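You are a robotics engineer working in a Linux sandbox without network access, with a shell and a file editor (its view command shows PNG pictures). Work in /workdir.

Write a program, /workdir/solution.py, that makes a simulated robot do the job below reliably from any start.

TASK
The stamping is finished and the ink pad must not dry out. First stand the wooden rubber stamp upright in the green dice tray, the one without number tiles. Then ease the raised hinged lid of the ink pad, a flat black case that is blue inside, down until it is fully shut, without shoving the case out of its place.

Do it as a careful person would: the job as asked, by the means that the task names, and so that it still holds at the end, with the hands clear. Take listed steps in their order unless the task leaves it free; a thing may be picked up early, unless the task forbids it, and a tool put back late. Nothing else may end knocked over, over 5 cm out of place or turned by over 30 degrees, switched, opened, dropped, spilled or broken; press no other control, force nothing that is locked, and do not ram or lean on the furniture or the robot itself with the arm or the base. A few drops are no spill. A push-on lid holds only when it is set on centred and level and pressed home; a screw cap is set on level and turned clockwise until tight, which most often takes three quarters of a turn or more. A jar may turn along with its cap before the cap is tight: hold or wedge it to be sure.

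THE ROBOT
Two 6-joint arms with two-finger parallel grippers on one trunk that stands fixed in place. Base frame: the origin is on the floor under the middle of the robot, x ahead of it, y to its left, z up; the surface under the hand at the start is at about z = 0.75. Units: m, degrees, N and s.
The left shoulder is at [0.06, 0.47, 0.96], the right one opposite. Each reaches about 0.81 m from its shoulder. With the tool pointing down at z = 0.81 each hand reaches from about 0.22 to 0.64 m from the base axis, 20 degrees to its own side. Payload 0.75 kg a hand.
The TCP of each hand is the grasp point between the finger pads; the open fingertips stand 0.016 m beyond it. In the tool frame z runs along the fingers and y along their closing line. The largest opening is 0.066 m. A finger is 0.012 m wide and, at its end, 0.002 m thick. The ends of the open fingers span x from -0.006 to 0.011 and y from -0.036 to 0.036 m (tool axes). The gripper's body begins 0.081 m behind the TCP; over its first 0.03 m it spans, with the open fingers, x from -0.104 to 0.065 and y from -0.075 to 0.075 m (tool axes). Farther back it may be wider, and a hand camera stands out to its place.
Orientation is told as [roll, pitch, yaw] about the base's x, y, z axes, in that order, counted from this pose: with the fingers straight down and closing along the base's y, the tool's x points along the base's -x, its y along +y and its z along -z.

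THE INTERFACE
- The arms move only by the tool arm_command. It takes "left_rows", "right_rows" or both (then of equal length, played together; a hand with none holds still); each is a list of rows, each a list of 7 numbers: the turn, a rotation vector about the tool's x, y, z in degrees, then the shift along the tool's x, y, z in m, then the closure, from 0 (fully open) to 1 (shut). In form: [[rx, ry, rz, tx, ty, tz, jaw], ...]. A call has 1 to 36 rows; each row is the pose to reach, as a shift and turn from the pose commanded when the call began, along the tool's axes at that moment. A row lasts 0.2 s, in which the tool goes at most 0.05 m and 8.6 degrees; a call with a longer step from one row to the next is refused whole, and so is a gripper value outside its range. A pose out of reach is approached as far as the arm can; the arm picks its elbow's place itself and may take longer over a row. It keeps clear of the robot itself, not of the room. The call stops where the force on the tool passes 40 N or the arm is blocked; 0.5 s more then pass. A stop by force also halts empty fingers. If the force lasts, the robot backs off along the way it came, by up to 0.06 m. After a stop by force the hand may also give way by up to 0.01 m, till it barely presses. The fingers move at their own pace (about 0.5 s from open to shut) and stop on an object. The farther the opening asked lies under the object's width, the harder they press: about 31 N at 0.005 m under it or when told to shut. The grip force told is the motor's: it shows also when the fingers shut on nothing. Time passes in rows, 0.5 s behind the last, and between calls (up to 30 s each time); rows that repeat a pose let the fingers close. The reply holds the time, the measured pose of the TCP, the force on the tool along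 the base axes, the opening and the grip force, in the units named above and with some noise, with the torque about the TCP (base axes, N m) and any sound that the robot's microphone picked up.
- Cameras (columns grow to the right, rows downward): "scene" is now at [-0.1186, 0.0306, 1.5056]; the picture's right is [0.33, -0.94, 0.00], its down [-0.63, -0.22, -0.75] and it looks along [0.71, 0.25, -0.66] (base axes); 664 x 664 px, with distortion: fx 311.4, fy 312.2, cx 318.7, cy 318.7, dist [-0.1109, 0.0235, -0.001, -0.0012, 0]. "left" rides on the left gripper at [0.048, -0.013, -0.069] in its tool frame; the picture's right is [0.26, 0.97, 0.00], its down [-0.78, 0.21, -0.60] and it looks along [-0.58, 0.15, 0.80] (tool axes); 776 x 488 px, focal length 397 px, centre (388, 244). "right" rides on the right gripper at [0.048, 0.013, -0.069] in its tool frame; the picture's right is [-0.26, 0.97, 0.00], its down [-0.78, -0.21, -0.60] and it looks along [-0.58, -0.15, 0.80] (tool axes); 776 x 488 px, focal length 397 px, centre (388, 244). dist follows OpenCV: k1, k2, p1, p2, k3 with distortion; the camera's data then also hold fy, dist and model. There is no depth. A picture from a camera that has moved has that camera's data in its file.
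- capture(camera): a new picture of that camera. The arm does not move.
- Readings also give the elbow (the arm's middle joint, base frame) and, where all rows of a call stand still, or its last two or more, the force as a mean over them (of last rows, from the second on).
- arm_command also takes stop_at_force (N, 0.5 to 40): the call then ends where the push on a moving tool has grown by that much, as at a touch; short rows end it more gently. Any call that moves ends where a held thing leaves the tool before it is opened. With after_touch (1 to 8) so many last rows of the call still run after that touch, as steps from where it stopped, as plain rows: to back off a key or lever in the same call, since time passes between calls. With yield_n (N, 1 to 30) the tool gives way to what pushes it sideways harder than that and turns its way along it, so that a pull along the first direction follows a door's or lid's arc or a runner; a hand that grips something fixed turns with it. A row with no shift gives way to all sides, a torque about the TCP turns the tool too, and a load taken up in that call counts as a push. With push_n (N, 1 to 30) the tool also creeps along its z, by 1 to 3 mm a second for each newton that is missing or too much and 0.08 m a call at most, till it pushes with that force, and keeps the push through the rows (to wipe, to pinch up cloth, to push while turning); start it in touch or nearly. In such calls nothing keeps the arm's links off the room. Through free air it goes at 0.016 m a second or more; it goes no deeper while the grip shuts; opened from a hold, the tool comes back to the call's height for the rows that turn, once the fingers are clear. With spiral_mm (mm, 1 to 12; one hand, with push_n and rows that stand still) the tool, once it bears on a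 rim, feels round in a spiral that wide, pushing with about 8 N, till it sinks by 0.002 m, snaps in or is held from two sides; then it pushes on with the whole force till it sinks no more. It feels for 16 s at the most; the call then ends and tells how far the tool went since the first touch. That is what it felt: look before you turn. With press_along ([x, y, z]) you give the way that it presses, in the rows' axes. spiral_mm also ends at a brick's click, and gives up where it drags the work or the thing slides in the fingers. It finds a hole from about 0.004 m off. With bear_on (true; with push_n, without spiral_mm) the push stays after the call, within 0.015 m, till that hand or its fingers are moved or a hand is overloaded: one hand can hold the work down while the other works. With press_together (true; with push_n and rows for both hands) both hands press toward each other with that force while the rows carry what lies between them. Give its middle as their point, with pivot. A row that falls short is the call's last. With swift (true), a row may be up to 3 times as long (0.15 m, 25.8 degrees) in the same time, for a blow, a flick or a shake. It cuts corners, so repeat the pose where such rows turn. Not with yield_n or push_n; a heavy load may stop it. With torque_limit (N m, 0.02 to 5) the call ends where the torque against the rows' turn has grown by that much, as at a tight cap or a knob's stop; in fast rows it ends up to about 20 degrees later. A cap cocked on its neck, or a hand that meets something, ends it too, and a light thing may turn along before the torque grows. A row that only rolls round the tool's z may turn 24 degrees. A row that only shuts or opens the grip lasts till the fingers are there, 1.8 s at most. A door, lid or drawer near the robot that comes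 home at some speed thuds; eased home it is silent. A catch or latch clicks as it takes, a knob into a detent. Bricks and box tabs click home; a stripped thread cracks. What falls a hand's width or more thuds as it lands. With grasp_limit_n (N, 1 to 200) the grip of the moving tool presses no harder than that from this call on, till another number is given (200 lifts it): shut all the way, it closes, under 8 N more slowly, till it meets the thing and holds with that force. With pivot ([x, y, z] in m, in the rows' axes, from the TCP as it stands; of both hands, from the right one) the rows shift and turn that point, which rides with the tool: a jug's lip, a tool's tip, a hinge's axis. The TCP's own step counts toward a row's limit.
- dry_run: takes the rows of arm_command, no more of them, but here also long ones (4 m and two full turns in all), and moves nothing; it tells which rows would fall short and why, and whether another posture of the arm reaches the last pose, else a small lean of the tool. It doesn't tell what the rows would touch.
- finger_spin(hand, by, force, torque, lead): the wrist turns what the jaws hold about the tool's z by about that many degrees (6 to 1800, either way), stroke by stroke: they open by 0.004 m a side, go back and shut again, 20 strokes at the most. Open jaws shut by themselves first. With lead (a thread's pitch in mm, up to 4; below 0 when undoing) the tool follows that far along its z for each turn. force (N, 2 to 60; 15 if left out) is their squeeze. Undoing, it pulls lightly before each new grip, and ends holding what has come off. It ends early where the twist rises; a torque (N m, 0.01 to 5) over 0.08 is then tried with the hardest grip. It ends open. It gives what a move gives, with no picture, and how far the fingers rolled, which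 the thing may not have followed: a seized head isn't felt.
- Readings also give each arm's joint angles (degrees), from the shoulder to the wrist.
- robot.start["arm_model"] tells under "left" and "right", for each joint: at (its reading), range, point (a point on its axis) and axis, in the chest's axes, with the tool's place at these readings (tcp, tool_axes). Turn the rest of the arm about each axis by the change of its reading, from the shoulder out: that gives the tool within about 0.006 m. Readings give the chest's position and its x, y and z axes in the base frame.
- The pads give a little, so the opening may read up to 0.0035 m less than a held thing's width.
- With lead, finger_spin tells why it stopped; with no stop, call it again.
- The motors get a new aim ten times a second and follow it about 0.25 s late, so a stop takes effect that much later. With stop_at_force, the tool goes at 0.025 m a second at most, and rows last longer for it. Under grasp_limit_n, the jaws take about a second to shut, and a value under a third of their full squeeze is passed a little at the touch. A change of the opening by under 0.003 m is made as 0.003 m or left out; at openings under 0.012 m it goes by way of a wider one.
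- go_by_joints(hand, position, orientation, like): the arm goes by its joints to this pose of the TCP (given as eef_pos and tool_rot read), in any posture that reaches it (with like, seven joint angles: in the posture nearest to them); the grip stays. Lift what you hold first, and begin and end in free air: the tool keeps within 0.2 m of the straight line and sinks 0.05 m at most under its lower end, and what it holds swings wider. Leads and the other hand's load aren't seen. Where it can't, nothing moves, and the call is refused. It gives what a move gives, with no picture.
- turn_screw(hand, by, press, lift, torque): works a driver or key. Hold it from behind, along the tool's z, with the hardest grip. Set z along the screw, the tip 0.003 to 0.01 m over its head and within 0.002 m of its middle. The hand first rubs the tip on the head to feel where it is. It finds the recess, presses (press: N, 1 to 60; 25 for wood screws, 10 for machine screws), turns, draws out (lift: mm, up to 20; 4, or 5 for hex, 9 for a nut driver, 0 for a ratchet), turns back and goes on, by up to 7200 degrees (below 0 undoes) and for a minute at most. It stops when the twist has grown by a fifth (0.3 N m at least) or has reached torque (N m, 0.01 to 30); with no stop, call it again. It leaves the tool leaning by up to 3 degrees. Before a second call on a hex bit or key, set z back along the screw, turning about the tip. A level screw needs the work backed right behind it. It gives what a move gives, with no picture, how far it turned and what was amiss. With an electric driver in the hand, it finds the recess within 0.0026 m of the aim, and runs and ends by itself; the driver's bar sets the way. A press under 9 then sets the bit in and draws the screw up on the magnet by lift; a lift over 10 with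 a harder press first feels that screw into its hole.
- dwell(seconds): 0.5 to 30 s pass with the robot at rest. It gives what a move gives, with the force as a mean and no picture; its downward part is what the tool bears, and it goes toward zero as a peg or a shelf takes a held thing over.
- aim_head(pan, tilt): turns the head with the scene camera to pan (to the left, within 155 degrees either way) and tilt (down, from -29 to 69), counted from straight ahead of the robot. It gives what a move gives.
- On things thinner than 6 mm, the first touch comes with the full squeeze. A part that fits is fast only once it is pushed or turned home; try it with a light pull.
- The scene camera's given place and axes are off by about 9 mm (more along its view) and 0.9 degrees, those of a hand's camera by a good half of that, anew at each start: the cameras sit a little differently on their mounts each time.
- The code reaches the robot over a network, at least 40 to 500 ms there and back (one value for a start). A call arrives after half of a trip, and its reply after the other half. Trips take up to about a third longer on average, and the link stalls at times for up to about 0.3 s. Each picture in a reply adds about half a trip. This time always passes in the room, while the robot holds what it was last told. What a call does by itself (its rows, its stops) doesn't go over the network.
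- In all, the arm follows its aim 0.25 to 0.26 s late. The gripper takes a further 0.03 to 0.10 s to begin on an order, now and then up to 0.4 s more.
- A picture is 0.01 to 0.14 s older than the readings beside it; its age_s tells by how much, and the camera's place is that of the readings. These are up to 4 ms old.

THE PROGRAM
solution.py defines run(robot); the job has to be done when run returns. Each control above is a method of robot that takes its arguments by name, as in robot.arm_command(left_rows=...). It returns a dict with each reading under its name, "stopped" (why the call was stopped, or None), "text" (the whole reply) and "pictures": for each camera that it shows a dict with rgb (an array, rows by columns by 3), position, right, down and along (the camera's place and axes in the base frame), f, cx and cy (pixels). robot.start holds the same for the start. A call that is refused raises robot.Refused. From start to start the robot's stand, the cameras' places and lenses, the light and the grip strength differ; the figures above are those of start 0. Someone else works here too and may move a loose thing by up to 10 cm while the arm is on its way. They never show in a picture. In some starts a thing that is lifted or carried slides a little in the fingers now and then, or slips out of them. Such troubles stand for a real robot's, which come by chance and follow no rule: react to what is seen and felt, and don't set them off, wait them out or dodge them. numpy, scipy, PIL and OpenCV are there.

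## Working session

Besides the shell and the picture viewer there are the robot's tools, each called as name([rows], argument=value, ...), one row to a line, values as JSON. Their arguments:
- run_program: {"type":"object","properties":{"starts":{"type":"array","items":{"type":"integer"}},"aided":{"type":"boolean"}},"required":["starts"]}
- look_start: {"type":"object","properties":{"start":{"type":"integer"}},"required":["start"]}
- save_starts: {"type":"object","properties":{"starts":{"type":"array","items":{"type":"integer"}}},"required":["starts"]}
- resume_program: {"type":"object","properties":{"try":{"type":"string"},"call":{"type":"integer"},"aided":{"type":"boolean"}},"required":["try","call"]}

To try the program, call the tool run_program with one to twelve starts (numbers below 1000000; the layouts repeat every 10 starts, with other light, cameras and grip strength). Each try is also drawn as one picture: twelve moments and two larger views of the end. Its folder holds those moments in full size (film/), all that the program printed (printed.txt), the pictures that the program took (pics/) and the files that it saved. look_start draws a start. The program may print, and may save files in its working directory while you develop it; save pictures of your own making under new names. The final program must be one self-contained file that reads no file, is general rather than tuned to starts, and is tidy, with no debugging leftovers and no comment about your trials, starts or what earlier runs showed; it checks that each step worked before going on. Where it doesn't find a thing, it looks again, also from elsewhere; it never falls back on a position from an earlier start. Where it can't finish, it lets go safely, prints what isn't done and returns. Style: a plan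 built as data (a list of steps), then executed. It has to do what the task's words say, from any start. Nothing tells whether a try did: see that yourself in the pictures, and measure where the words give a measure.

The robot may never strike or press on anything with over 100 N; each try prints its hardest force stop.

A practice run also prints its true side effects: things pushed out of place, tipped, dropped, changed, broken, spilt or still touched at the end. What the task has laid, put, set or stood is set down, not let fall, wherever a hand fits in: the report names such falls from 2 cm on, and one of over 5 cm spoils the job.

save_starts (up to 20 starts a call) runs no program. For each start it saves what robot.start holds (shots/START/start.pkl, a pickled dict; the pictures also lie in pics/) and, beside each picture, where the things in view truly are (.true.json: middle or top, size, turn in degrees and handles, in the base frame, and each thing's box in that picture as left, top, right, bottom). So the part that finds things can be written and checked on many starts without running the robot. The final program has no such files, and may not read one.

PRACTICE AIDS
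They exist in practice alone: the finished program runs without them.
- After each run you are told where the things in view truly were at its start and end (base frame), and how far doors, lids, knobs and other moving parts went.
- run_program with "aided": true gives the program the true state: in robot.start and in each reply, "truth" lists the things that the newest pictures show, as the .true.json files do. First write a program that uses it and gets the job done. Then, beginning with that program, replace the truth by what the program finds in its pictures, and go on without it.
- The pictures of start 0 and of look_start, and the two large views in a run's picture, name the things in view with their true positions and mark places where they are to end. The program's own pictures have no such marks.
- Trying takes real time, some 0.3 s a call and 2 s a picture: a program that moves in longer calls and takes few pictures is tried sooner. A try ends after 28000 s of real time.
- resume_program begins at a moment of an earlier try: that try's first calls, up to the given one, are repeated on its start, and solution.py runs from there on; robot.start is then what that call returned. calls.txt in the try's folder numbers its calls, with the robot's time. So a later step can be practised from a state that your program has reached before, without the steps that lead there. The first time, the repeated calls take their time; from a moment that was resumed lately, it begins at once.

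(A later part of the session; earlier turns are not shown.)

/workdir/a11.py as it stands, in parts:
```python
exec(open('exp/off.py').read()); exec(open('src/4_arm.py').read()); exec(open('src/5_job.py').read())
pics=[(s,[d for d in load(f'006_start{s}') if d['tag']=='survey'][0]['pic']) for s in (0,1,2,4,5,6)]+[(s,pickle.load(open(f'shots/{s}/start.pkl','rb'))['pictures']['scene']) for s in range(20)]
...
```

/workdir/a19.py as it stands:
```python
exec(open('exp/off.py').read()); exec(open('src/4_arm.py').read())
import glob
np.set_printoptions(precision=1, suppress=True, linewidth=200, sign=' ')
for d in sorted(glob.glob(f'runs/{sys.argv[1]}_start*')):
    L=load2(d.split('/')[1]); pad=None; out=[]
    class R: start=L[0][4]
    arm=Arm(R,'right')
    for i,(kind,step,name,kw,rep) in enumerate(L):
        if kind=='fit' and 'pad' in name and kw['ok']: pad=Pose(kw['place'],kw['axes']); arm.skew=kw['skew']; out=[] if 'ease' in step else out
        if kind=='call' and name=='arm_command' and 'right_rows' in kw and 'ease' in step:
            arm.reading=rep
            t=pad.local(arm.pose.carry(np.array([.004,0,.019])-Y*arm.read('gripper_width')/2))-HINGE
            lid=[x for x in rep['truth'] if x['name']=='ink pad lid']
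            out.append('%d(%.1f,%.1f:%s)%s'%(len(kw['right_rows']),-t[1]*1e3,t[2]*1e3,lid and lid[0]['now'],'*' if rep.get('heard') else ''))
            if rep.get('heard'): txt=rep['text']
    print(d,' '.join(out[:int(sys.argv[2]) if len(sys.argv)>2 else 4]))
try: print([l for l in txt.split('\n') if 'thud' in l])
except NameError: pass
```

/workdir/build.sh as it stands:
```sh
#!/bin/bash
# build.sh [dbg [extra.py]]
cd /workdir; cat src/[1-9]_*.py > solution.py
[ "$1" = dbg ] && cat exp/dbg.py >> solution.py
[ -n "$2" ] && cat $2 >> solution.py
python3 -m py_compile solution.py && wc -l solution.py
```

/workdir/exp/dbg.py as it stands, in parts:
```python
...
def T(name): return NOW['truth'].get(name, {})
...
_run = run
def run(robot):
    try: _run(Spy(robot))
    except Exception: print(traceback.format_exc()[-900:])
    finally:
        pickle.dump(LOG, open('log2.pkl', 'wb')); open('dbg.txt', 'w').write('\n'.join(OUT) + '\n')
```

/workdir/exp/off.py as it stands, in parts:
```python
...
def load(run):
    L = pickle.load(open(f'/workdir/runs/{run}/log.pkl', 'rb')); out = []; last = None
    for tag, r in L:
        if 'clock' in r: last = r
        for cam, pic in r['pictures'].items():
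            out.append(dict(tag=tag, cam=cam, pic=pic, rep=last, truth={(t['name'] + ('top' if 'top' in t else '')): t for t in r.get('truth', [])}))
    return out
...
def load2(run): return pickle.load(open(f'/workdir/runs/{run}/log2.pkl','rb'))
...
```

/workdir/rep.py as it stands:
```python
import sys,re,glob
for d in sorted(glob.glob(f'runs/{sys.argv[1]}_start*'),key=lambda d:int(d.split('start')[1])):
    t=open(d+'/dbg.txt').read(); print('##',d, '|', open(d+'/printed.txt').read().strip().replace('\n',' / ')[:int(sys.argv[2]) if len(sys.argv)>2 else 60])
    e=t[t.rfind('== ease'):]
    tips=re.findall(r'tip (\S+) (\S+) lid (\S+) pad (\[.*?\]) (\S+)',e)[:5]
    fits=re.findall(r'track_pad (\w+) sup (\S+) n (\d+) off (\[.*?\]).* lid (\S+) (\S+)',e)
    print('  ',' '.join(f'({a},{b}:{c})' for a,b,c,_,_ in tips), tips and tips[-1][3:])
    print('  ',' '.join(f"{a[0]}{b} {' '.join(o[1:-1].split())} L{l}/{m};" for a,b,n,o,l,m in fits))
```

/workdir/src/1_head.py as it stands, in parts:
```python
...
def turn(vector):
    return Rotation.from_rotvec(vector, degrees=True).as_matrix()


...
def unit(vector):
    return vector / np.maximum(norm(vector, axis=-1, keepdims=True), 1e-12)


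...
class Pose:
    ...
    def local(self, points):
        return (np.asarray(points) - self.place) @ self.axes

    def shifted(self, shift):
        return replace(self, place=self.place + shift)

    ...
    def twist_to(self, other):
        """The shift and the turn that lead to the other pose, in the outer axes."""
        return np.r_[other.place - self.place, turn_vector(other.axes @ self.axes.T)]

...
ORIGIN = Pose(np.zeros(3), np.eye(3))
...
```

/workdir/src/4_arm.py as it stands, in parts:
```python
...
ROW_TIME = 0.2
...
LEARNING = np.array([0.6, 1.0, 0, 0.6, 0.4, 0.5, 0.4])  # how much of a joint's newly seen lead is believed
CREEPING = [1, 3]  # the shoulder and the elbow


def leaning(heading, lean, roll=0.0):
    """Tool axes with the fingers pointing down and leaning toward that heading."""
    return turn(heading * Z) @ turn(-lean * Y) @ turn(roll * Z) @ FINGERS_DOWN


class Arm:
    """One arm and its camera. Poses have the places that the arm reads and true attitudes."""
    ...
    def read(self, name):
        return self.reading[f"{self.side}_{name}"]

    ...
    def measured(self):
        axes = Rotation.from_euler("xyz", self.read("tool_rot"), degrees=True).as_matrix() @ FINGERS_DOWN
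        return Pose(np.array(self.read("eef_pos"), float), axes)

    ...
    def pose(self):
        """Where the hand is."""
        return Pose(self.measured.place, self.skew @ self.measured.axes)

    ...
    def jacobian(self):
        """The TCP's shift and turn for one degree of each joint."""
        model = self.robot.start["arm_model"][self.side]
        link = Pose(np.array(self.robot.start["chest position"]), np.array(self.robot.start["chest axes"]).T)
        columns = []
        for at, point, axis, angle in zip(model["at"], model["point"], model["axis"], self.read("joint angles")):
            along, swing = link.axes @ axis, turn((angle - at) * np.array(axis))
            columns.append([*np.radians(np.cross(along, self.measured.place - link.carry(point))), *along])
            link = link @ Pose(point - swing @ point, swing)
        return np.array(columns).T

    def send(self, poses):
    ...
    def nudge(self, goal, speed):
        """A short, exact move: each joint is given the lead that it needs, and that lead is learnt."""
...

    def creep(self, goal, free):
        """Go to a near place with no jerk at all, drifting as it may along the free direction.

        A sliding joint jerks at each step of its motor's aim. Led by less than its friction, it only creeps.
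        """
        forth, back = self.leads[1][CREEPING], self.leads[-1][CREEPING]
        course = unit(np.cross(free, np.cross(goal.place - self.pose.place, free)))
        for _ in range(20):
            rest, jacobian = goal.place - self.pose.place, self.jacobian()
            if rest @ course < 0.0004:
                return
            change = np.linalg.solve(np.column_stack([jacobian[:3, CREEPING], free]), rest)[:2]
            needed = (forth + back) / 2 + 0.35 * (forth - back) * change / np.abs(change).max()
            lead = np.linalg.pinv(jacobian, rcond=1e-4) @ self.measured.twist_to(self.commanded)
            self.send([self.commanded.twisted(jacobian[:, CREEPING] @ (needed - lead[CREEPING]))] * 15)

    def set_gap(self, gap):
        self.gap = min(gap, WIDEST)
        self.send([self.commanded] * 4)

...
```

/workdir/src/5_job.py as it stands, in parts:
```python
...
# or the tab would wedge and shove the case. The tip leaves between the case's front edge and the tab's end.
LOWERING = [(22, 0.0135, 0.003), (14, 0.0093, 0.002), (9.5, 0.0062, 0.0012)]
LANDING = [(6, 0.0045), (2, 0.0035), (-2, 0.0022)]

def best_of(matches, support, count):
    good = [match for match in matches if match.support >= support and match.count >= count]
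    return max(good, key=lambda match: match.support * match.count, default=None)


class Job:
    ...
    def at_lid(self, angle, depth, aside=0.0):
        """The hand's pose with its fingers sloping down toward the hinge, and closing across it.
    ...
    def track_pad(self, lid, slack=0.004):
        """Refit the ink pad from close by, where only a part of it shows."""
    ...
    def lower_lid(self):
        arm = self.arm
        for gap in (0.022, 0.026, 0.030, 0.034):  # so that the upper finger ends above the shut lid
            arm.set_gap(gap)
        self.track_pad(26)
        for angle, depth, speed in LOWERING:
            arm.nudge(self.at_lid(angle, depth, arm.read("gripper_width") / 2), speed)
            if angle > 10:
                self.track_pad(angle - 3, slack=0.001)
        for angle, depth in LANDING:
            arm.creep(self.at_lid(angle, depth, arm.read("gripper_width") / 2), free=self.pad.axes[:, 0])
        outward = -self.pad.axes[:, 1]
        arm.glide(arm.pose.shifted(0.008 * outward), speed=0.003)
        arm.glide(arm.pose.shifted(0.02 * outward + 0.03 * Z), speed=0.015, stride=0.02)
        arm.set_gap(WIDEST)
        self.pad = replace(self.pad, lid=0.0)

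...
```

```bash
cd /workdir && cat > a20.py <<'EOF'
exec(open('exp/off.py').read()); exec(open('src/4_arm.py').read())
np.set_printoptions(precision=2, suppress=True, linewidth=200, sign=' ')
L=load2(sys.argv[1]); a,b=int(sys.argv[2]),int(sys.argv[3])
class R: start=L[0][4]
arm=Arm(R,'right'); U=[0,1,3,4,5,6]
for i,(kind,step,name,kw,rep) in enumerate(L):
    if kind=='call' and name=='arm_command' and 'right_rows' in kw:
        r=np.array(kw['right_rows'][-1]); before=arm.measured; cb=arm.commanded
        arm.commanded=arm.commanded@Pose(r[3:6],turn(r[:3])); arm.reading=rep
        if a<=i+1<=b:
            J=arm.jacobian(); Ji=np.linalg.pinv(J,rcond=1e-4); Jr=J.copy(); Jr[:3]*=180/np.pi
            tau=-Jr.T@np.r_[rep.get('right_mean force') or rep['right_wrist_force'],rep['right_wrist_torque']]
            print(i+1,len(kw['right_rows']),'%.1f'%rep['clock'],'cmd',(Ji@cb.twist_to(arm.commanded))[U],'mv',(Ji@before.twist_to(arm.measured))[U],'tau',tau[U])
EOF
python3 a20.py 019_start29 126 147 | tr -s ' '
```

```text
126 15 244.5 cmd [ 0. 0.03 -0. -0. 0. 0. ] mv [-0. 0.03 0. 0.04 -0.02 -0.05] tau [-0.11 0.47 -0.65 0.02 -0.38 -0.03]
127 15 248.3 cmd [-0. 0.03 0.02 0. -0. -0. ] mv [-0. -0.02 0.13 0.19 -0.05 -0.29] tau [ 0.13 1.5 1.64 -0.09 0.33 0.07]
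128 15 252.1 cmd [-0. -0.02 0.05 0. -0. -0. ] mv [-0.01 0.05 -0.02 -0.16 0.09 0.17] tau [ 0.16 0.97 0.7 -0.1 0.14 -0.03]
129 15 256.0 cmd [-0. 0.05 -0.09 0. -0. -0. ] mv [-0.01 0.02 -0.02 0.01 -0. -0.02] tau [-0.01 0.29 -0.6 0.03 -0.34 -0.03]
130 15 259.8 cmd [ 0. 0.02 -0.02 -0. 0. 0. ] mv [ 0.02 0.02 -0.03 -0.03 0.01 0.05] tau [-0.01 0.46 -0.37 0.03 -0.24 -0. ]
131 15 263.7 cmd [ 0. 0.02 0.02 -0. 0. 0. ] mv [-0. 0.03 0. 0.04 -0.02 -0.05] tau [-0.04 0.36 -0.41 0.04 -0.28 -0.01]
132 15 267.5 cmd [-0. 0.03 0.01 0. -0. -0. ] mv [ 0.04 0.01 -0.05 -0.55 0.05 0.54] tau [-0.29 -0.21 -1.97 0.15 -0.69 -0.04]
133 15 271.4 cmd [ 0. 0.01 -0.16 -0. 0. 0. ] mv [-0.03 0.03 -0.15 -0.31 0.25 0.24] tau [-0.44 -0.82 -3.29 0.21 -1.21 -0.09]
134 15 275.2 cmd [-0. 0.03 -0.14 0. -0. -0. ] mv [-0.05 0.07 -0.17 0.12 0.07 -0.14] tau [-0.34 -0.43 -3.5 0.27 -1.48 -0.05]
135 15 279.1 cmd [ 0. 0.08 0.07 -0. 0. 0. ] mv [ 0.02 0.05 -0.1 -0.08 0.03 0.1 ] tau [-0.2 0.9 -1.26 0.18 -0.81 0.07]
136 15 282.9 cmd [-0. -0.31 0.11 0. -0. -0. ] mv [-0. 0.02 0. 0.02 -0.01 -0.02] tau [-0.04 -0.19 -0.87 -0.01 -0.19 -0.09]
137 15 286.8 cmd [ 0. -0.09 0. -0. -0. 0. ] mv [ 0.11 -0.01 0.11 0.26 -0.32 -0.24] tau [ 0.56 1.05 2.62 -0.13 0.94 0.08]
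138 15 290.6 cmd [ 0. -0.38 0.11 -0. 0. 0. ] mv [-0.04 -0.05 0.06 -0.4 0.13 0.37] tau [ 0.28 -0.82 1.06 -0.13 0.89 -0.06]
139 15 294.4 cmd [ 0. 0.78 -0.07 -0. 0. 0. ] mv [-0.03 0.01 0.11 1.21 -0.03 -1.22] tau [-0.03 1.31 1.65 -0.1 0.4 0.09]
140 15 298.3 cmd [ 0. -0.81 0.25 -0. 0. 0. ] mv [ 0. -0.04 0.2 -0.54 -0.04 0.9 ] tau [ 0.36 0.1 2.87 -0.16 1.15 0.08]
141 15 302.2 cmd [-0. 0.78 -0.17 0. -0. -0. ] mv [ 0.04 -0. -0.05 -0.59 0.03 0.68] tau [-0.19 -0.5 -2.93 0.22 -1.05 -0.06]
142 15 306.0 cmd [ 0. -0. -0.07 -0. 0. 0. ] mv [-0.04 0.05 -0.12 0.18 0.09 -0.28] tau [-0.57 -0.46 -3.29 0.21 -1.32 -0.06]
143 15 309.9 cmd [-0. 0.05 -0.08 0. -0. -0. ] mv [ 0.01 0.08 -0.19 -0.15 0.08 0.17] tau [-0.12 -0.13 -2.02 0.14 -0.8 -0.06]
144 15 313.7 cmd [-0. 0.08 -0.13 0. -0. -0. ] mv [ 0.07 -0.01 0.08 0.69 -0.37 -0.79] tau [-0.22 1.19 0.36 0.02 -0.32 0.1 ]
145 15 317.6 cmd [-0. -0.01 0.21 0. -0. -0. ] mv [-0.02 0.04 -0. -0.14 0.09 0.14] tau [-0.16 1.08 0.88 -0.11 0.2 0.02]
146 15 321.4 cmd [-0. 0.04 -0.04 0. -0. -0. ] mv [-0.05 0.04 0.02 0.09 -0.02 -0.15] tau [-0.25 0.71 -0.28 -0.09 -0.27 -0.06]
147 15 325.3 cmd [ 0. 0.04 -0.01 -0. 0. 0. ] mv [ 0.02 0.03 -0.04 -0.26 0.02 0.26] tau [-0.29 0.66 -0.2 -0.03 -0.26 -0. ]
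```

```bash
cd /workdir && grep -n "" runs/019_start29/calls.txt | sed -n 102,107p | cut -c1-150; python3 - <<'EOF'
import pickle, json
L=pickle.load(open('/workdir/runs/019_start29/log2.pkl','rb'))
m=L[0][4]['arm_model']
open('/workdir/exp/e13.py','w').write('MODEL = '+repr(json.loads(json.dumps(m,default=lambda a:a.tolist())))+'''
def run(robot):
    np.set_printoptions(precision=1, suppress=True, linewidth=200, sign=' ')
    st = robot.start
    st.setdefault('arm_model', MODEL)
    arm = Arm.__new__(Arm); arm.robot, arm.side, arm.reading = robot, 'right', st
    arm.commanded = ORIGIN; arm.gap = .034; out = []
    j = 1 - .034 / .066
    def series(tag, rows, n):
        res = []
        for k in range(n):
            before = arm.measured; q = np.array(arm.read('joint angles'))
            arm.reading = robot.arm_command(right_rows=rows)
            tw = before.local(arm.measured.place) * 1e3
            res.append('%.1f/%.1f/%.1f' % (tw[1], tw[2], arm.read('joint angles')[4] - q[4]))
        out.append(tag + ' ' + ' '.join(res) + str(arm.read('joint angles')))
    series('up', [[0, 0, 0, 0, 0, -.01, j], [0, 0, 0, 0, 0, -.02, j], [0, 0, 0, 0, 0, -.03, j], [0, 0, 0, 0, 0, -.04, j]], 1)
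    series('take', [[0, 0, 0, 0, -.0014 * n, .0017 * n, j] for n in (1, 2)], 5)
    series('zero15', [[0, 0, 0, 0, 0, 0, j]] * 15, 12)
    series('tiny15', [[0, 0, 0, 0, -.00014, .00017, j]] * 15, 12)
    series('ramp15', [[0, 0, 0, 0, -.000028 * n, .000034 * n, j] for n in range(1, 16)], 15)
    series('ramp2', [[0, 0, 0, 0, -.00014 * n, .00017 * n, j] for n in (1, 2)], 20)
    open('dbg.txt', 'w').write('\\n'.join(out))
''')
EOF
./build.sh no exp/e13.py
```

```text
102:102 216.0 s capture
103:103 221.5 s arm_command
104:104 225.3 s arm_command
105:105 229.1 s arm_command
106:106 233.0 s arm_command
107:107 236.8 s arm_command
1014 solution.py
```

resume_program(try="019_start29", call=103)

```text
start 29: the program ran to its end; ended at 404 s after 65 calls; force stops 0; side effects: none; picture: runs/020_start29/film.png
truly, at the start (base frame, m): rubber stamp middle [0.32, -0.09, 0.801], turned 0.0 degrees; dice tray top [0.35, 0.12, 0.756], turned -2.0 degrees; ink pad lid middle [0.32, -0.036, 0.792], turned to 111.3 degrees (shut 0.0, open 150.0); dice tray middle [0.35, 0.12, 0.769], turned 0.0 degrees; ink pad middle [0.32, -0.09, 0.756], turned 0.0 degrees; blue die middle [0.611, 0.127, 0.759], turned -82.0 degrees; blue die middle [0.612, 0.108, 0.759], turned -85.0 degrees; dice tower middle [0.33, -0.56, 0.865], turned -90.0 degrees; pen cap middle [0.6, 0.224, 0.756], turned 77.0 degrees; folded card leaf middle [0.601, 0.253, 0.764], turned to 0.6 degrees (shut -50.0, open 120.0); card box right tab middle [0.674, -0.156, 0.76], turned to 80.0 degrees (shut 90.0, open 95.0); folded card middle [0.608, 0.251, 0.75], turned -104.0 degrees; card box tongue middle [0.694, -0.136, 0.769], turned to -7.0 degrees (shut 0.0, open 95.0); black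 sketch pen middle [0.609, 0.281, 0.755], turned 77.0 degrees; card box flap middle [0.693, -0.135, 0.758], turned to 37.0 degrees (shut 0.0, open 90.0)
truly, at the end (base frame, m): rubber stamp middle [0.382, 0.13, 0.795], turned 9.0 degrees; dice tray top [0.35, 0.12, 0.756], turned -2.0 degrees; ink pad lid middle [0.32, -0.089, 0.764], turned to -0.0 degrees (shut 0.0, open 150.0); ink pad middle [0.32, -0.089, 0.756], turned 0.0 degrees; dice tray middle [0.35, 0.12, 0.769], turned 0.0 degrees; card box tongue middle [0.694, -0.136, 0.769], turned to -7.0 degrees (shut 0.0, open 95.0); blue die middle [0.612, 0.108, 0.759], turned -85.0 degrees; blue die middle [0.611, 0.127, 0.759], turned -82.0 degrees; card box middle [0.724, -0.177, 0.76], turned -144.0 degrees; dice tower middle [0.33, -0.56, 0.865], turned -90.0 degrees
truly, parts that move: ink pad lid turns from 0 (shut) to 150 (open) degrees: 111.3 at the start, -0 to 111.4 on the way, -0 at the end; folded card leaf turns from -50 (shut) to 120 (open) degrees: 0.6 at the start, 0.6 to 0.6 on the way, 0.6 at the end; card box right tab turns from 90 (shut) to 95 (open) degrees: 80 at the start, 80 to 80 on the way, 80 at the end; card box tongue turns from 0 (shut) to 95 (open) degrees: -7 at the start, -7 to -7 on the way, -7 at the end; card box flap turns from 0 (shut) to 90 (open) degrees: 37 at the start, 37 to 37 on the way, 37 at the end
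```

```bash
cd /workdir && cat runs/020*/dbg.txt
```

```text
up -8.0/-29.3/-4.7[45.3, 21.2, 0.0, 117.6, 34.4, 27.8, 14.4]
take -0.9/0.1/0.5 -0.3/-0.5/0.5 0.1/-0.4/0.7 -1.1/2.4/1.0 -2.7/4.1/1.0[44.6, 22.1, 0.0, 118.4, 38.1, 26.0, 9.3]
zero15 -1.1/0.3/0.0 -1.0/0.6/0.0 -0.6/0.3/0.1 -0.2/0.1/0.0 -0.3/0.2/0.0 -0.4/0.5/0.0 -0.3/0.2/0.0 -0.2/0.1/0.0 0.0/-0.1/0.0 -0.2/0.1/0.0 -0.1/0.2/0.0 -0.1/0.0/0.0[44.5, 22.5, 0.0, 118.8, 38.2, 25.8, 9.2]
tiny15 0.1/0.4/0.0 0.1/0.0/0.0 0.0/0.1/0.0 -0.0/0.1/0.0 0.2/0.2/0.4 -0.3/0.1/0.0 -0.2/0.2/0.0 -0.2/0.1/0.1 -0.3/0.3/0.0 -0.1/0.2/0.2 -0.3/0.2/0.0 -0.1/0.1/0.0[44.3, 22.8, 0.0, 118.7, 38.9, 25.6, 8.3]
ramp15 0.0/0.2/0.2 -0.3/0.2/0.0 -0.0/0.3/0.2 -0.0/0.3/0.2 -0.5/0.3/0.2 -0.2/0.2/0.0 -0.1/0.5/0.3 -0.4/0.4/0.0 -0.5/1.0/0.2 -0.3/0.4/0.4 -0.7/1.0/0.2 -0.3/0.3/0.1 -0.3/0.5/0.0 -0.4/0.2/0.2 -0.5/0.1/0.2[44.0, 23.9, 0.0, 119.1, 41.3, 24.5, 5.4]
ramp2 -0.0/0.3/0.2 0.1/0.1/0.1 -0.3/0.4/0.0 -0.0/0.1/0.0 -0.6/0.7/0.1 -0.8/0.8/0.1 -0.1/0.1/0.1 0.2/-0.1/0.3 -0.0/0.1/0.1 -0.3/0.3/0.0 0.2/0.4/0.2 -0.3/0.1/0.0 -1.0/1.2/0.3 0.2/0.1/0.2 -0.3/0.1/0.0 -0.3/0.1/0.1 -0.2/0.2/0.0 -0.0/0.1/0.1 -0.6/0.9/0.3 -0.2/0.1/0.0[43.7, 24.9, 0.0, 119.4, 43.5, 23.5, 2.7]
```

```bash
cd /workdir && python3 a20.py 019_start23 121 147 | tr -s ' ' | sed 's/ -0\. / 0 /g; s/ 0\. / 0 /g' | cut -d' ' -f1,4-; python3 a20.py 019_start22 126 130 | tr -s ' '
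```

```text
121 cmd [-0.25 0.39 0.23 0.43 -0.28 -0.69] mv [-0.2 0.33 0.46 0.81 -0.56 -1.04] tau [ 0.06 2.74 2.17 -0.31 0.04 0.07]
122 cmd [-0. -0.49 0.01 0 0 -0. ] mv [-0.05 0.09 0 -0.45 0.03 0.44] tau [-0.47 0.24 -0.76 -0.06 -0.28 -0.07]
123 cmd [ 0 0.24 -0.29 0 0 0 ] mv [-0.02 0.03 -0.1 -0.06 0.06 0.05] tau [-0.77 -0.38 -3.24 0.3 -1.39 -0.05]
124 cmd [ 0 0.03 -0.07 0 0 0. ] mv [-0.01 0.01 -0.11 -0.1 0.08 0.1 ] tau [-0.8 -0.27 -3.14 0.3 -1.36 -0.03]
125 cmd [-0. 0.01 -0.07 0 0 -0. ] mv [-0.01 0.06 -0.15 -0.09 0.07 0.09] tau [-0.84 -0.41 -3.25 0.29 -1.44 -0.05]
126 cmd [ 0 0.06 -0.04 0 0 0. ] mv [-0.03 0.04 -0.06 -0.01 0.02 -0.01] tau [-0.53 -0.05 -2.29 0.17 -1.04 -0.08]
127 cmd [ 0 0.04 -0.04 0 0 0. ] mv [-0.02 0.06 -0.09 -0.02 0.08 -0.08] tau [-0.46 0.22 -1.61 0.17 -0.78 0.02]
128 cmd [ 0 0.06 0 -0. 0 0. ] mv [-0.02 0.05 -0.02 0.04 0.03 0.06] tau [-0.42 1.23 -0.03 -0.02 -0.41 0.05]
129 cmd [-0. 0.02 0.01 0 -0. 0 ] mv [-0. 0.05 0 0.06 -0.04 -0.07] tau [-0.26 0.99 -0.15 0.01 -0.39 0.02]
130 cmd [-0. -0.31 0 0. 0 -0. ] mv [-0.01 0.01 0.04 0.41 -0.05 -0.59] tau [ 0.02 1.01 1.17 -0.13 0.09 0.07]
131 cmd [ 0 -0.3 0.04 0 0 0. ] mv [-0. 0.02 -0.05 -0.21 0.08 0.32] tau [ 0.15 -0.4 -0.01 -0.02 0.15 -0.04]
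132 cmd [-0. 0.07 -0.05 0 0 -0. ] mv [-0.01 -0.02 0.01 -0.02 -0.03 -0.13] tau [-0.36 -0.73 -1.21 0.07 -0.37 -0.06]
133 cmd [ 0 0.1 0.01 0 0 0. ] mv [-0.01 0 0.03 0.02 -0.06 0.06] tau [-0.04 0.35 0.5 -0.03 0.1 0.04]
134 cmd [-0. 0.03 0.03 0 0 -0. ] mv [-0.01 -0.01 0.02 0.01 0 -0.02] tau [ 0.01 0.23 0.31 0 0.04 0.04]
135 cmd [ 0 0.1 0.02 0 0 0. ] mv [-0.02 0.02 0.03 0.24 -0.04 -0.24] tau [-0.12 0.72 0.58 -0.01 -0.06 0.09]
136 cmd [-0. -0.15 0.03 0 0 -0. ] mv [-0.01 0.01 0.02 0.02 -0.01 -0.04] tau [-0.05 0.09 0.08 -0.01 -0.02 0.01]
137 cmd [-0. 0.03 0.02 0 0 0. ] mv [ 0 0. 0 0. 0 0.] tau [ 0.05 0.03 -0.02 -0.01 -0.05 -0.02]
138 cmd [ 0 0. 0 0 0 0.] mv [-0.02 0 0 -0. 0.01 -0.02] tau [-0.07 0.08 0.02 -0.02 -0.05 0 ]
139 cmd [-0. 0.12 0 0 0 -0. ] mv [ 0 0.03 0 0.04 0.07 0 ] tau [ 0.39 1.05 1.66 -0.08 0.42 0.1 ]
140 cmd [-0. -0.13 0 0 0 -0. ] mv [-0. 0.01 0 0.01 -0.01 -0.02] tau [-0. 0.06 0.04 -0.03 -0.01 0 ]
141 cmd [ 0 -0.06 0 0 0 0. ] mv [-0.02 -0.02 0.03 0.02 0 -0.04] tau [ 0.05 -0.46 -0.15 -0.03 0.11 -0.05]
142 cmd [ 0 0.64 -0.22 0 0 0. ] mv [ 0.05 0.03 -0.04 0.14 -0.2 0.29] tau [ 0.05 0.78 -0.72 0.02 -0.67 -0.05]
143 cmd [-0. 0.03 0.08 0 0 -0. ] mv [-0.01 0 0.11 0.11 -0.08 -0.14] tau [ 0.3 1.61 1.44 -0.16 0.15 0.05]
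144 cmd [-0. 0 0.08 0 0 -0. ] mv [-0. 0.04 0.07 0.12 0.01 -0.1 ] tau [ 0.39 1.92 1.97 -0.19 0.32 0.06]
145 cmd [ 0 0.03 0.07 0 0 0. ] mv [ 0.01 -0.01 0.19 0.17 -0.23 -0.24] tau [ 0.43 1.9 2.1 -0.2 0.4 0.07]
146 cmd [ 0 -0.01 0.15 0 0 -0. ] mv [ 0.11 0.08 -0.11 -1.14 0.08 1.2 ] tau [-0.08 0.16 -1.26 0.09 -0.51 -0.07]
147 cmd [-0. 0.08 -0.25 0 0 -0. ] mv [ 0.01 0.03 -0.09 -0.06 0.04 0.08] tau [-0.35 -0.41 -3.18 0.37 -1.3 -0.05]
126 15 226.9 cmd [ 0. 0.07 0.03 0. -0. -0. ] mv [-0.02 0.03 0.06 0.11 -0.01 -0. ] tau [ 0.1 1.69 1.45 -0.27 0.07 -0.01]
127 15 230.7 cmd [ 0. 0.03 0.05 0. -0. -0. ] mv [ 0.03 0.01 0.08 -0.08 -0.08 0.06] tau [ 0.24 1.64 1.8 -0.3 0.18 -0.01]
128 15 234.4 cmd [ 0. 0.01 0.04 0. -0. -0. ] mv [-0.03 -0.01 0.05 -0.73 0.02 0.49] tau [ 0.12 0.52 -0.51 0.03 -0.33 -0.03]
129 15 238.1 cmd [ 0. -0.01 0.02 0. -0. -0. ] mv [-0.02 0.04 -0.05 -0.02 0.06 -0.09] tau [-0.2 0.3 -1.09 0.1 -0.5 -0.03]
130 15 242.0 cmd [-0. 0.04 -0.05 -0. 0. -0. ] mv [ 0. 0.05 -0.08 -0.02 0.06 0.16] tau [-0.12 0.15 -1.81 0.19 -0.85 -0.07]
```

```bash
cd /workdir && python3 - <<'EOF'
s=open('/workdir/exp/e13.py').read()
a=s.index("    series('take'"); b=s.index("    open('dbg.txt'")
s=s[:a]+'''    series('take', [[0, 0, 0, 0, -.0014 * n, .0017 * n, j] for n in (1, 2)], 5)
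    def joint_row(dq):
        J = arm.jacobian(); tw = J @ np.array(dq, float); A = arm.measured.axes
        return [*(tw[3:] @ A), *(tw[:3] @ A), j]
    series('zero', [[0, 0, 0, 0, 0, 0, j]] * 30, 3)
    series('sh15', [joint_row([0, .04, 0, 0, 0, 0, 0])] * 15, 16)
    series('el15', [joint_row([0, 0, 0, .05, 0, 0, 0])] * 15, 16)
    series('sh2', [joint_row([0, .04, 0, 0, 0, 0, 0])] * 2, 25)
    series('back', [joint_row([0, -.3, 0, 0, 0, 0, 0])] * 15, 3)
    series('forth', [joint_row([0, .3, 0, 0, 0, 0, 0])] * 15, 3)
'''+s[b:]
open('/workdir/exp/e13b.py','w').write(s)
EOF
./build.sh no exp/e13b.py
```

```text
1019 solution.py
```

resume_program(try="019_start29", call=103)

```text
start 29: the program ran to its end; ended at 427 s after 72 calls; force stops 0; side effects: none; picture: runs/021_start29/film.png
truly, at the start (base frame, m): rubber stamp middle [0.32, -0.09, 0.801], turned 0.0 degrees; dice tray top [0.35, 0.12, 0.756], turned -2.0 degrees; ink pad lid middle [0.32, -0.036, 0.792], turned to 111.3 degrees (shut 0.0, open 150.0); dice tray middle [0.35, 0.12, 0.769], turned 0.0 degrees; ink pad middle [0.32, -0.09, 0.756], turned 0.0 degrees; blue die middle [0.611, 0.127, 0.759], turned -82.0 degrees; blue die middle [0.612, 0.108, 0.759], turned -85.0 degrees; dice tower middle [0.33, -0.56, 0.865], turned -90.0 degrees; pen cap middle [0.6, 0.224, 0.756], turned 77.0 degrees; folded card leaf middle [0.601, 0.253, 0.764], turned to 0.6 degrees (shut -50.0, open 120.0); card box right tab middle [0.674, -0.156, 0.76], turned to 80.0 degrees (shut 90.0, open 95.0); folded card middle [0.608, 0.251, 0.75], turned -104.0 degrees; card box tongue middle [0.694, -0.136, 0.769], turned to -7.0 degrees (shut 0.0, open 95.0); black sketch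 pen middle [0.609, 0.281, 0.755], turned 77.0 degrees; card box flap middle [0.693, -0.135, 0.758], turned to 37.0 degrees (shut 0.0, open 90.0)
truly, at the end (base frame, m): rubber stamp middle [0.382, 0.13, 0.795], turned 9.0 degrees; dice tray top [0.35, 0.12, 0.756], turned -2.0 degrees; ink pad lid middle [0.32, -0.089, 0.764], turned to -0.0 degrees (shut 0.0, open 150.0); ink pad middle [0.32, -0.089, 0.756], turned 0.0 degrees; dice tray middle [0.35, 0.12, 0.769], turned 0.0 degrees; card box tongue middle [0.694, -0.136, 0.769], turned to -7.0 degrees (shut 0.0, open 95.0); blue die middle [0.612, 0.108, 0.759], turned -85.0 degrees; blue die middle [0.611, 0.127, 0.759], turned -82.0 degrees; card box middle [0.724, -0.177, 0.76], turned -144.0 degrees; dice tower middle [0.33, -0.56, 0.865], turned -90.0 degrees
truly, parts that move: ink pad lid turns from 0 (shut) to 150 (open) degrees: 111.3 at the start, -0 to 111.3 on the way, -0 at the end; folded card leaf turns from -50 (shut) to 120 (open) degrees: 0.6 at the start, 0.6 to 0.6 on the way, 0.6 at the end; card box right tab turns from 90 (shut) to 95 (open) degrees: 80 at the start, 80 to 80 on the way, 80 at the end; card box tongue turns from 0 (shut) to 95 (open) degrees: -7 at the start, -7 to -7 on the way, -7 at the end; card box flap turns from 0 (shut) to 90 (open) degrees: 37 at the start, 37 to 37 on the way, 37 at the end
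```

```bash
cd /workdir && cat runs/021*/dbg.txt
```

```text
up -8.0/-29.3/-4.7[45.3, 21.2, 0.0, 117.6, 34.4, 27.8, 14.4]
take -0.9/0.1/0.5 -0.3/-0.5/0.5 0.1/-0.4/0.7 -1.1/2.4/1.0 -2.7/4.1/1.0[44.6, 22.1, 0.0, 118.4, 38.1, 26.0, 9.3]
zero -1.8/0.7/0.0 -1.1/0.8/0.1 -0.5/0.6/0.0[44.5, 22.3, 0.0, 118.7, 38.2, 25.9, 9.3]
sh15 -0.3/0.1/0.0 -0.2/0.2/0.1 -0.3/-0.0/0.0 -0.2/0.3/0.2 -0.2/0.2/0.1 -0.3/0.1/0.0 0.1/0.4/0.2 -0.3/0.3/0.1 -0.4/0.4/0.1 -0.3/0.3/0.0 -0.2/0.3/0.0 0.0/0.2/0.0 -0.2/0.2/0.1 -0.6/-0.4/0.1 0.1/0.0/0.0 0.1/0.5/0.2[44.2, 22.9, 0.0, 118.9, 39.4, 25.8, 7.8]
el15 -0.3/0.3/0.1 -0.5/0.1/0.1 -0.4/0.2/0.0 -1.5/0.2/-1.2 0.0/0.2/0.1 0.1/0.4/0.1 -0.3/0.2/0.2 -0.1/-0.0/0.1 -0.3/0.3/0.2 -0.5/0.4/0.0 -0.4/0.2/0.0 -0.3/0.1/0.1 -0.5/0.3/0.1 -0.2/0.2/0.0 -0.3/0.2/0.0 -0.5/-0.1/0.0[44.3, 23.2, 0.0, 119.7, 39.3, 25.6, 8.1]
sh2 -0.1/0.1/0.0 -0.1/0.1/0.0 -0.2/0.0/-0.1 0.1/0.1/0.0 0.0/0.0/0.0 -0.1/0.1/0.0 -0.3/0.4/0.0 -0.1/0.1/0.0 -0.1/0.1/0.0 0.3/0.1/0.3 -0.3/0.1/0.0 -1.5/-0.2/-1.1 0.1/0.1/0.0 0.2/0.2/0.0 -0.0/0.1/0.0 0.3/0.2/0.1 -0.1/0.1/0.1 -0.2/0.1/0.2 0.1/0.0/0.1 -0.0/0.1/0.0 -0.0/0.1/0.0 -0.0/0.6/0.3 -0.3/0.4/0.1 -0.0/-0.0/0.0 -0.0/0.1/0.0[44.3, 23.7, 0.0, 119.8, 39.3, 25.8, 7.9]
back -0.5/0.1/-0.3 0.0/0.0/0.0 -0.4/-0.4/-0.4[44.2, 23.7, 0.0, 119.7, 38.6, 26.0, 8.5]
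forth 0.2/-0.0/0.4 -0.4/0.1/-0.1 0.1/0.4/0.4[44.2, 23.7, 0.0, 119.8, 39.3, 25.6, 8.2]
```

```bash
cd /workdir && python3 - <<'EOF'
s=open('src/4_arm.py').read()
s=s.replace('CREEPING = [1, 3]  # the shoulder and the elbow\n','\n')
s=s.replace('\n\n\n\ndef leaning','\n\n\ndef leaning')
a=s.index('    def creep('); b=s.index('    def set_gap(')
s=s[:a]+'''    def creep(self, place, speed):
        """Inch on till that place is passed. The attitude's command is left alone, as any change may jerk the wrist."""
        course = unit(place - self.pose.place)
        for _ in range(30):
            rest = place - self.pose.place
            if rest @ course < 0.001:
                return
            self.send([self.commanded.shifted(row * ROW_TIME * speed * unit(rest)) for row in range(1, 26)])

'''+s[b:]
open('src/4_arm.py','w').write(s)
s=open('src/5_job.py').read()
a=s.index('LOWERING = '); b=s.index('\n\n\ndef best_of')
s=s[:a]+'''LOWERING = [(17, 0.011, 0.0003), (13, 0.0085, 0.00025), (9, 0.006, 0.00015),
            (5.5, 0.0043, 0.00006), (1.5, 0.0035, 0.00006), (-3, 0.002, 0.00006)]'''+s[b:]
a=s.index('        self.track_pad(26)'); b=s.index('        outward = -self.pad')
s=s[:a]+'''        aside = arm.read("gripper_width") / 2
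        self.track_pad(26)
        arm.nudge(self.at_lid(22, 0.0135, aside), 0.003)
        for angle, depth, speed in LOWERING:
            if angle > 8:
                self.track_pad(angle + 2, slack=0.001)
            arm.creep(self.at_lid(angle, depth, aside).place, speed)
'''+s[b:]
open('src/5_job.py','w').write(s)
EOF
sed -n '/def leaning/,+1p;/^LEARNING/,+3p' src/4_arm.py; ./build.sh dbg
```

```text
LEARNING = np.array([0.6, 1.0, 0, 0.6, 0.4, 0.5, 0.4])  # how much of a joint's newly seen lead is believed


def leaning(heading, lean, roll=0.0):
def leaning(heading, lean, roll=0.0):
    """Tool axes with the fingers pointing down and leaning toward that heading."""
1047 solution.py
```

run_program(starts=[23,29,30,22], aided=true)

```text
start 23: the program ran to its end; ended at 455 s after 156 calls; force stops 0; side effects: none; picture: runs/022_start23/film.png
truly, at the start (base frame, m): rubber stamp middle [0.37, -0.09, 0.801], turned 0.0 degrees; dice tray top [0.4, 0.12, 0.756], turned -2.0 degrees; ink pad lid middle [0.37, -0.036, 0.792], turned to 111.3 degrees (shut 0.0, open 150.0); dice tray middle [0.4, 0.12, 0.769], turned 0.0 degrees; ink pad middle [0.37, -0.09, 0.756], turned 0.0 degrees; blue die middle [0.662, 0.108, 0.759], turned -86.0 degrees; blue die middle [0.661, 0.127, 0.759], turned -83.0 degrees; pen cap middle [0.651, 0.224, 0.756], turned 77.0 degrees; folded card leaf middle [0.651, 0.253, 0.764], turned to 0.6 degrees (shut -50.0, open 120.0)
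truly, at the end (base frame, m): rubber stamp middle [0.412, 0.126, 0.795], turned 8.0 degrees; dice tray top [0.4, 0.12, 0.756], turned -2.0 degrees; ink pad lid middle [0.37, -0.089, 0.764], turned to -0.0 degrees (shut 0.0, open 150.0); ink pad middle [0.37, -0.089, 0.756], turned 0.0 degrees; dice tray middle [0.4, 0.12, 0.769], turned 0.0 degrees; blue die middle [0.662, 0.108, 0.759], turned -86.0 degrees; blue die middle [0.661, 0.127, 0.759], turned -83.0 degrees; card box right tab middle [0.724, -0.156, 0.76], turned to 80.0 degrees (shut 90.0, open 95.0); card box tongue middle [0.744, -0.136, 0.769], turned to -7.0 degrees (shut 0.0, open 95.0); card box flap middle [0.743, -0.135, 0.758], turned to 37.0 degrees (shut 0.0, open 90.0)
truly, parts that move: ink pad lid turns from 0 (shut) to 150 (open) degrees: 111.3 at the start, -0 to 111.4 on the way, -0 at the end; folded card leaf turns from -50 (shut) to 120 (open) degrees: 0.6 at the start, 0.6 to 0.6 on the way, 0.6 at the end; card box right tab turns from 90 (shut) to 95 (open) degrees: 80 at the start, 80 to 80 on the way, 80 at the end; card box tongue turns from 0 (shut) to 95 (open) degrees: -7 at the start, -7 to -7 on the way, -7 at the end; card box flap turns from 0 (shut) to 90 (open) degrees: 37 at the start, 37 to 37 on the way, 37 at the end
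The stamp stands in the tray and the ink pad is shut.

start 29: the program ran to its end; ended at 511 s after 161 calls; force stops 0; side effects: none; picture: runs/022_start29/film.png
truly, at the start (base frame, m): rubber stamp middle [0.32, -0.09, 0.801], turned 0.0 degrees; dice tray top [0.35, 0.12, 0.756], turned -2.0 degrees; ink pad lid middle [0.32, -0.036, 0.792], turned to 111.3 degrees (shut 0.0, open 150.0); dice tray middle [0.35, 0.12, 0.769], turned 0.0 degrees; ink pad middle [0.32, -0.09, 0.756], turned 0.0 degrees; blue die middle [0.611, 0.127, 0.759], turned -82.0 degrees; blue die middle [0.612, 0.108, 0.759], turned -85.0 degrees; dice tower middle [0.33, -0.56, 0.865], turned -90.0 degrees; pen cap middle [0.6, 0.224, 0.756], turned 77.0 degrees; folded card leaf middle [0.601, 0.253, 0.764], turned to 0.6 degrees (shut -50.0, open 120.0); card box right tab middle [0.674, -0.156, 0.76], turned to 80.0 degrees (shut 90.0, open 95.0); folded card middle [0.608, 0.251, 0.75], turned -104.0 degrees; card box tongue middle [0.694, -0.136, 0.769], turned to -7.0 degrees (shut 0.0, open 95.0); black sketch pen middle [0.609, 0.281, 0.755], turned 77.0 degrees; card box flap middle [0.693, -0.135, 0.758], turned to 37.0 degrees (shut 0.0, open 90.0)
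truly, at the end (base frame, m): rubber stamp middle [0.383, 0.13, 0.795], turned 9.0 degrees; dice tray top [0.35, 0.12, 0.756], turned -2.0 degrees; ink pad lid middle [0.32, -0.089, 0.764], turned to -0.0 degrees (shut 0.0, open 150.0); ink pad middle [0.32, -0.088, 0.756], turned 0.0 degrees; dice tray middle [0.35, 0.12, 0.769], turned 0.0 degrees; blue die middle [0.612, 0.108, 0.759], turned -85.0 degrees; blue die middle [0.611, 0.127, 0.759], turned -82.0 degrees; card box right tab middle [0.674, -0.156, 0.76], turned to 80.0 degrees (shut 90.0, open 95.0); card box tongue middle [0.694, -0.136, 0.769], turned to -7.0 degrees (shut 0.0, open 95.0); card box flap middle [0.693, -0.135, 0.758], turned to 37.0 degrees (shut 0.0, open 90.0)
truly, parts that move: ink pad lid turns from 0 (shut) to 150 (open) degrees: 111.3 at the start, -0 to 111.3 on the way, -0 at the end; folded card leaf turns from -50 (shut) to 120 (open) degrees: 0.6 at the start, 0.6 to 0.6 on the way, 0.6 at the end; card box right tab turns from 90 (shut) to 95 (open) degrees: 80 at the start, 80 to 80 on the way, 80 at the end; card box tongue turns from 0 (shut) to 95 (open) degrees: -7 at the start, -7 to -7 on the way, -7 at the end; card box flap turns from 0 (shut) to 90 (open) degrees: 37 at the start, 37 to 37 on the way, 37 at the end
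The stamp stands in the tray and the ink pad is shut.

start 30: the program ran to its end; ended at 485 s after 162 calls; force stops 0; side effects: none; picture: runs/022_start30/film.png
truly, at the start (base frame, m): rubber stamp middle [0.37, -0.04, 0.801], turned 0.0 degrees; dice tray top [0.4, 0.17, 0.756], turned -2.0 degrees; ink pad lid middle [0.37, 0.014, 0.792], turned to 111.3 degrees (shut 0.0, open 150.0); dice tray middle [0.4, 0.17, 0.769], turned 0.0 degrees; ink pad middle [0.37, -0.04, 0.756], turned 0.0 degrees; blue die middle [0.662, 0.158, 0.759], turned -86.0 degrees; blue die middle [0.661, 0.177, 0.759], turned -83.0 degrees; pen cap middle [0.651, 0.274, 0.756], turned 77.0 degrees; folded card leaf middle [0.651, 0.303, 0.764], turned to 0.6 degrees (shut -50.0, open 120.0); folded card middle [0.658, 0.301, 0.75], turned -104.0 degrees
truly, at the end (base frame, m): rubber stamp middle [0.35, 0.146, 0.795], turned 6.0 degrees; dice tray top [0.4, 0.17, 0.756], turned -2.0 degrees; ink pad lid middle [0.37, -0.04, 0.764], turned to -0.0 degrees (shut 0.0, open 150.0); ink pad middle [0.37, -0.039, 0.756], turned 0.0 degrees; dice tray middle [0.4, 0.17, 0.769], turned 0.0 degrees; blue die middle [0.662, 0.158, 0.759], turned -86.0 degrees; blue die middle [0.661, 0.177, 0.759], turned -83.0 degrees; card box right tab middle [0.724, -0.106, 0.76], turned to 80.0 degrees (shut 90.0, open 95.0); card box tongue middle [0.744, -0.086, 0.769], turned to -7.0 degrees (shut 0.0, open 95.0); card box flap middle [0.743, -0.085, 0.758], turned to 37.0 degrees (shut 0.0, open 90.0)
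truly, parts that move: ink pad lid turns from 0 (shut) to 150 (open) degrees: 111.3 at the start, -0 to 111.3 on the way, -0 at the end; folded card leaf turns from -50 (shut) to 120 (open) degrees: 0.6 at the start, 0.6 to 0.6 on the way, 0.6 at the end; card box right tab turns from 90 (shut) to 95 (open) degrees: 80 at the start, 80 to 80 on the way, 80 at the end; card box tongue turns from 0 (shut) to 95 (open) degrees: -7 at the start, -7 to -7 on the way, -7 at the end; card box flap turns from 0 (shut) to 90 (open) degrees: 37 at the start, 37 to 37 on the way, 37 at the end
The stamp stands in the tray and the ink pad is shut.

start 22: the program ran to its end; ended at 503 s after 163 calls; force stops 0; side effects: none; picture: runs/022_start22/film.png
truly, at the start (base frame, m): rubber stamp middle [0.37, -0.14, 0.801], turned 0.0 degrees; dice tray top [0.4, 0.07, 0.756], turned -2.0 degrees; ink pad lid middle [0.37, -0.086, 0.792], turned to 111.3 degrees (shut 0.0, open 150.0); dice tray middle [0.4, 0.07, 0.769], turned 0.0 degrees; ink pad middle [0.37, -0.14, 0.756], turned 0.0 degrees; dice tower middle [0.38, -0.61, 0.865], turned -90.0 degrees; blue die middle [0.661, 0.077, 0.759], turned -83.0 degrees; pen cap middle [0.65, 0.174, 0.756], turned 77.0 degrees; blue die middle [0.662, 0.058, 0.759], turned -86.0 degrees; folded card leaf middle [0.651, 0.203, 0.764], turned to 0.6 degrees (shut -50.0, open 120.0); folded card middle [0.658, 0.201, 0.75], turned -104.0 degrees; black sketch pen middle [0.659, 0.231, 0.755], turned 77.0 degrees; card box right tab middle [0.724, -0.206, 0.76], turned to 80.0 degrees (shut 90.0, open 95.0); card box tongue middle [0.744, -0.186, 0.769], turned to -7.0 degrees (shut 0.0, open 95.0);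 card box flap middle [0.743, -0.185, 0.758], turned to 37.0 degrees (shut 0.0, open 90.0)
truly, at the end (base frame, m): rubber stamp middle [0.42, 0.089, 0.795], turned 10.0 degrees; dice tray top [0.4, 0.07, 0.756], turned -2.0 degrees; ink pad lid middle [0.37, -0.139, 0.764], turned to -0.0 degrees (shut 0.0, open 150.0); ink pad middle [0.37, -0.139, 0.756], turned 0.0 degrees; dice tray middle [0.4, 0.07, 0.769], turned 0.0 degrees; blue die middle [0.662, 0.058, 0.759], turned -86.0 degrees; blue die middle [0.661, 0.077, 0.759], turned -83.0 degrees; card box right tab middle [0.724, -0.206, 0.76], turned to 80.0 degrees (shut 90.0, open 95.0); card box tongue middle [0.744, -0.186, 0.769], turned to -7.0 degrees (shut 0.0, open 95.0); card box flap middle [0.743, -0.185, 0.758], turned to 37.0 degrees (shut 0.0, open 90.0); pen cap middle [0.65, 0.174, 0.756], turned 77.0 degrees
truly, parts that move: ink pad lid turns from 0 (shut) to 150 (open) degrees: 111.3 at the start, 0 to 111.3 on the way, -0 at the end; folded card leaf turns from -50 (shut) to 120 (open) degrees: 0.6 at the start, 0.6 to 0.6 on the way, 0.6 at the end; card box right tab turns from 90 (shut) to 95 (open) degrees: 80 at the start, 80 to 80 on the way, 80 at the end; card box tongue turns from 0 (shut) to 95 (open) degrees: -7 at the start, -7 to -7 on the way, -7 at the end; card box flap turns from 0 (shut) to 90 (open) degrees: 37 at the start, 37 to 37 on the way, 37 at the end
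The stamp stands in the tray and the ink pad is shut.
```

```bash
cd /workdir && python3 a19.py 022 24 | sed 's/25(/(/g'; python3 rep.py 022 10 | grep -v "^   ("
```

```text
runs/022_start22 (71.9,8.2:10.6) (72.8,7.7:9.4) (73.6,7.2:8.2) (74.0,6.3:7.2) (74.0,5.9:6.9) (74.2,5.3:6.4) (74.1,4.9:6.1) (74.1,4.8:5.8) (74.2,4.4:5.3) (74.7,4.2:4.8) (75.0,3.9:4.4) (74.9,3.8:3.9) (75.2,3.6:3.6) (75.1,2.9:3.2) (75.4,2.6:2.7) (75.7,2.4:2.0) (75.6,2.2:1.8) (75.8,1.9:1.3) (75.9,1.4:0.7) (75.9,1.2:0.5) (76.0,1.0:0.2) (75.9,0.9:0.0) (76.1,0.6:-0.0) (75.9,0.5:-0.0)
runs/022_start23 (73.5,8.9:8.9) (73.7,7.9:8.1) (73.9,7.1:7.5) (73.9,6.7:6.9) (74.1,6.1:6.3) (74.4,5.4:5.7) (74.7,4.8:5.1) (74.8,4.3:4.4) (75.3,3.9:3.5) (75.5,3.4:2.8) (75.5,3.0:2.4) (75.5,2.8:2.4) (75.5,2.6:2.2) (75.5,2.2:2.0) (75.8,1.5:0.9) (75.9,1.2:0.3) (75.9,1.0:0.3) (75.8,0.6:0.1) (76.1,0.1:-0.0) (76.2,0.4:-0.0) (76.4,0.0:-0.0) (76.4,-0.4:-0.0) (76.4,-0.6:-0.0) (76.4,-0.9:-0.0)
runs/022_start29 (71.6,9.3:10.8) (72.0,8.5:10.0) (72.9,7.8:8.7) (73.8,7.0:7.3) (74.4,6.5:6.3) (74.6,6.0:5.7) (74.9,5.2:4.8) (75.1,4.8:4.3) (75.1,4.6:4.1) (75.1,4.3:3.9) (75.1,3.8:3.6) (75.2,3.5:3.3) (75.3,3.3:3.1) (75.4,3.0:2.8) (75.4,2.7:2.5) (75.5,2.5:2.3) (75.6,2.4:1.7) (75.7,2.2:1.3) (75.9,1.9:0.6) (76.0,1.6:0.2) (75.9,1.3:-0.0) (75.9,1.1:-0.0) (76.2,0.8:-0.0) (76.4,0.6:-0.0)
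runs/022_start30 (71.8,7.5:8.7) (72.3,6.6:7.5) (72.9,6.0:6.5) (73.5,5.5:5.3) (73.8,5.0:4.7) (74.0,4.4:4.2) (74.7,4.0:3.2) (75.0,3.6:2.5) (75.0,3.2:2.2) (75.2,2.8:1.5) (75.5,2.4:1.1) (75.6,2.3:0.8) (75.7,2.0:0.5) (75.2,2.1:0.4) (74.9,1.9:0.4) (75.5,1.3:-0.0) (75.6,1.0:-0.0) (75.8,0.8:-0.0) (76.2,0.8:-0.0) (76.2,0.6:-0.0) (76.0,0.2:-0.0) (75.8,-0.4:-0.0) (75.8,-0.7:-0.0) (76.3,-1.0:-0.0)
## runs/022_start22 | The stamp 
   O0.92 4.3 -2.1 0.6 L26.3/27.3; O0.84 4.3 -2.3 1. L19.0/20.1; O0.74 4.5 -2.5 1. L15.2/16.4; O0.78 4.9 -2.7 1.2 L10.5/11.8;
## runs/022_start23 | The stamp 
   O0.91 -0. 0.9 -5.5 L26.1/27.1; O0.92 -0.4 1.5 -5.7 L18.1/18.8; O0.74 0.1 0.8 -5.6 L13.0/14.0; O0.85 0.3 0.8 -5.3 L9.4/10.3;
## runs/022_start29 | The stamp 
   O0.81 -3.7 4.3 -6.7 L27.4/28.0; O0.75 -3.2 4. -6.7 L18.2/19.1; O0.75 -2.2 5. -7.2 L12.5/13.7; O0.77 -1.6 4.6 -7.1 L9.4/11.0;
## runs/022_start30 | The stamp 
   O0.99 6.7 -1.4 -1.8 L25.7/26.7; O0.91 6.9 -1.2 -1.5 L19.6/20.5; F0.62 6.6 -0.7 -1.3 L12.9/13.6; O0.83 6.6 -1.7 -0.4 L9.6/10.8;
```

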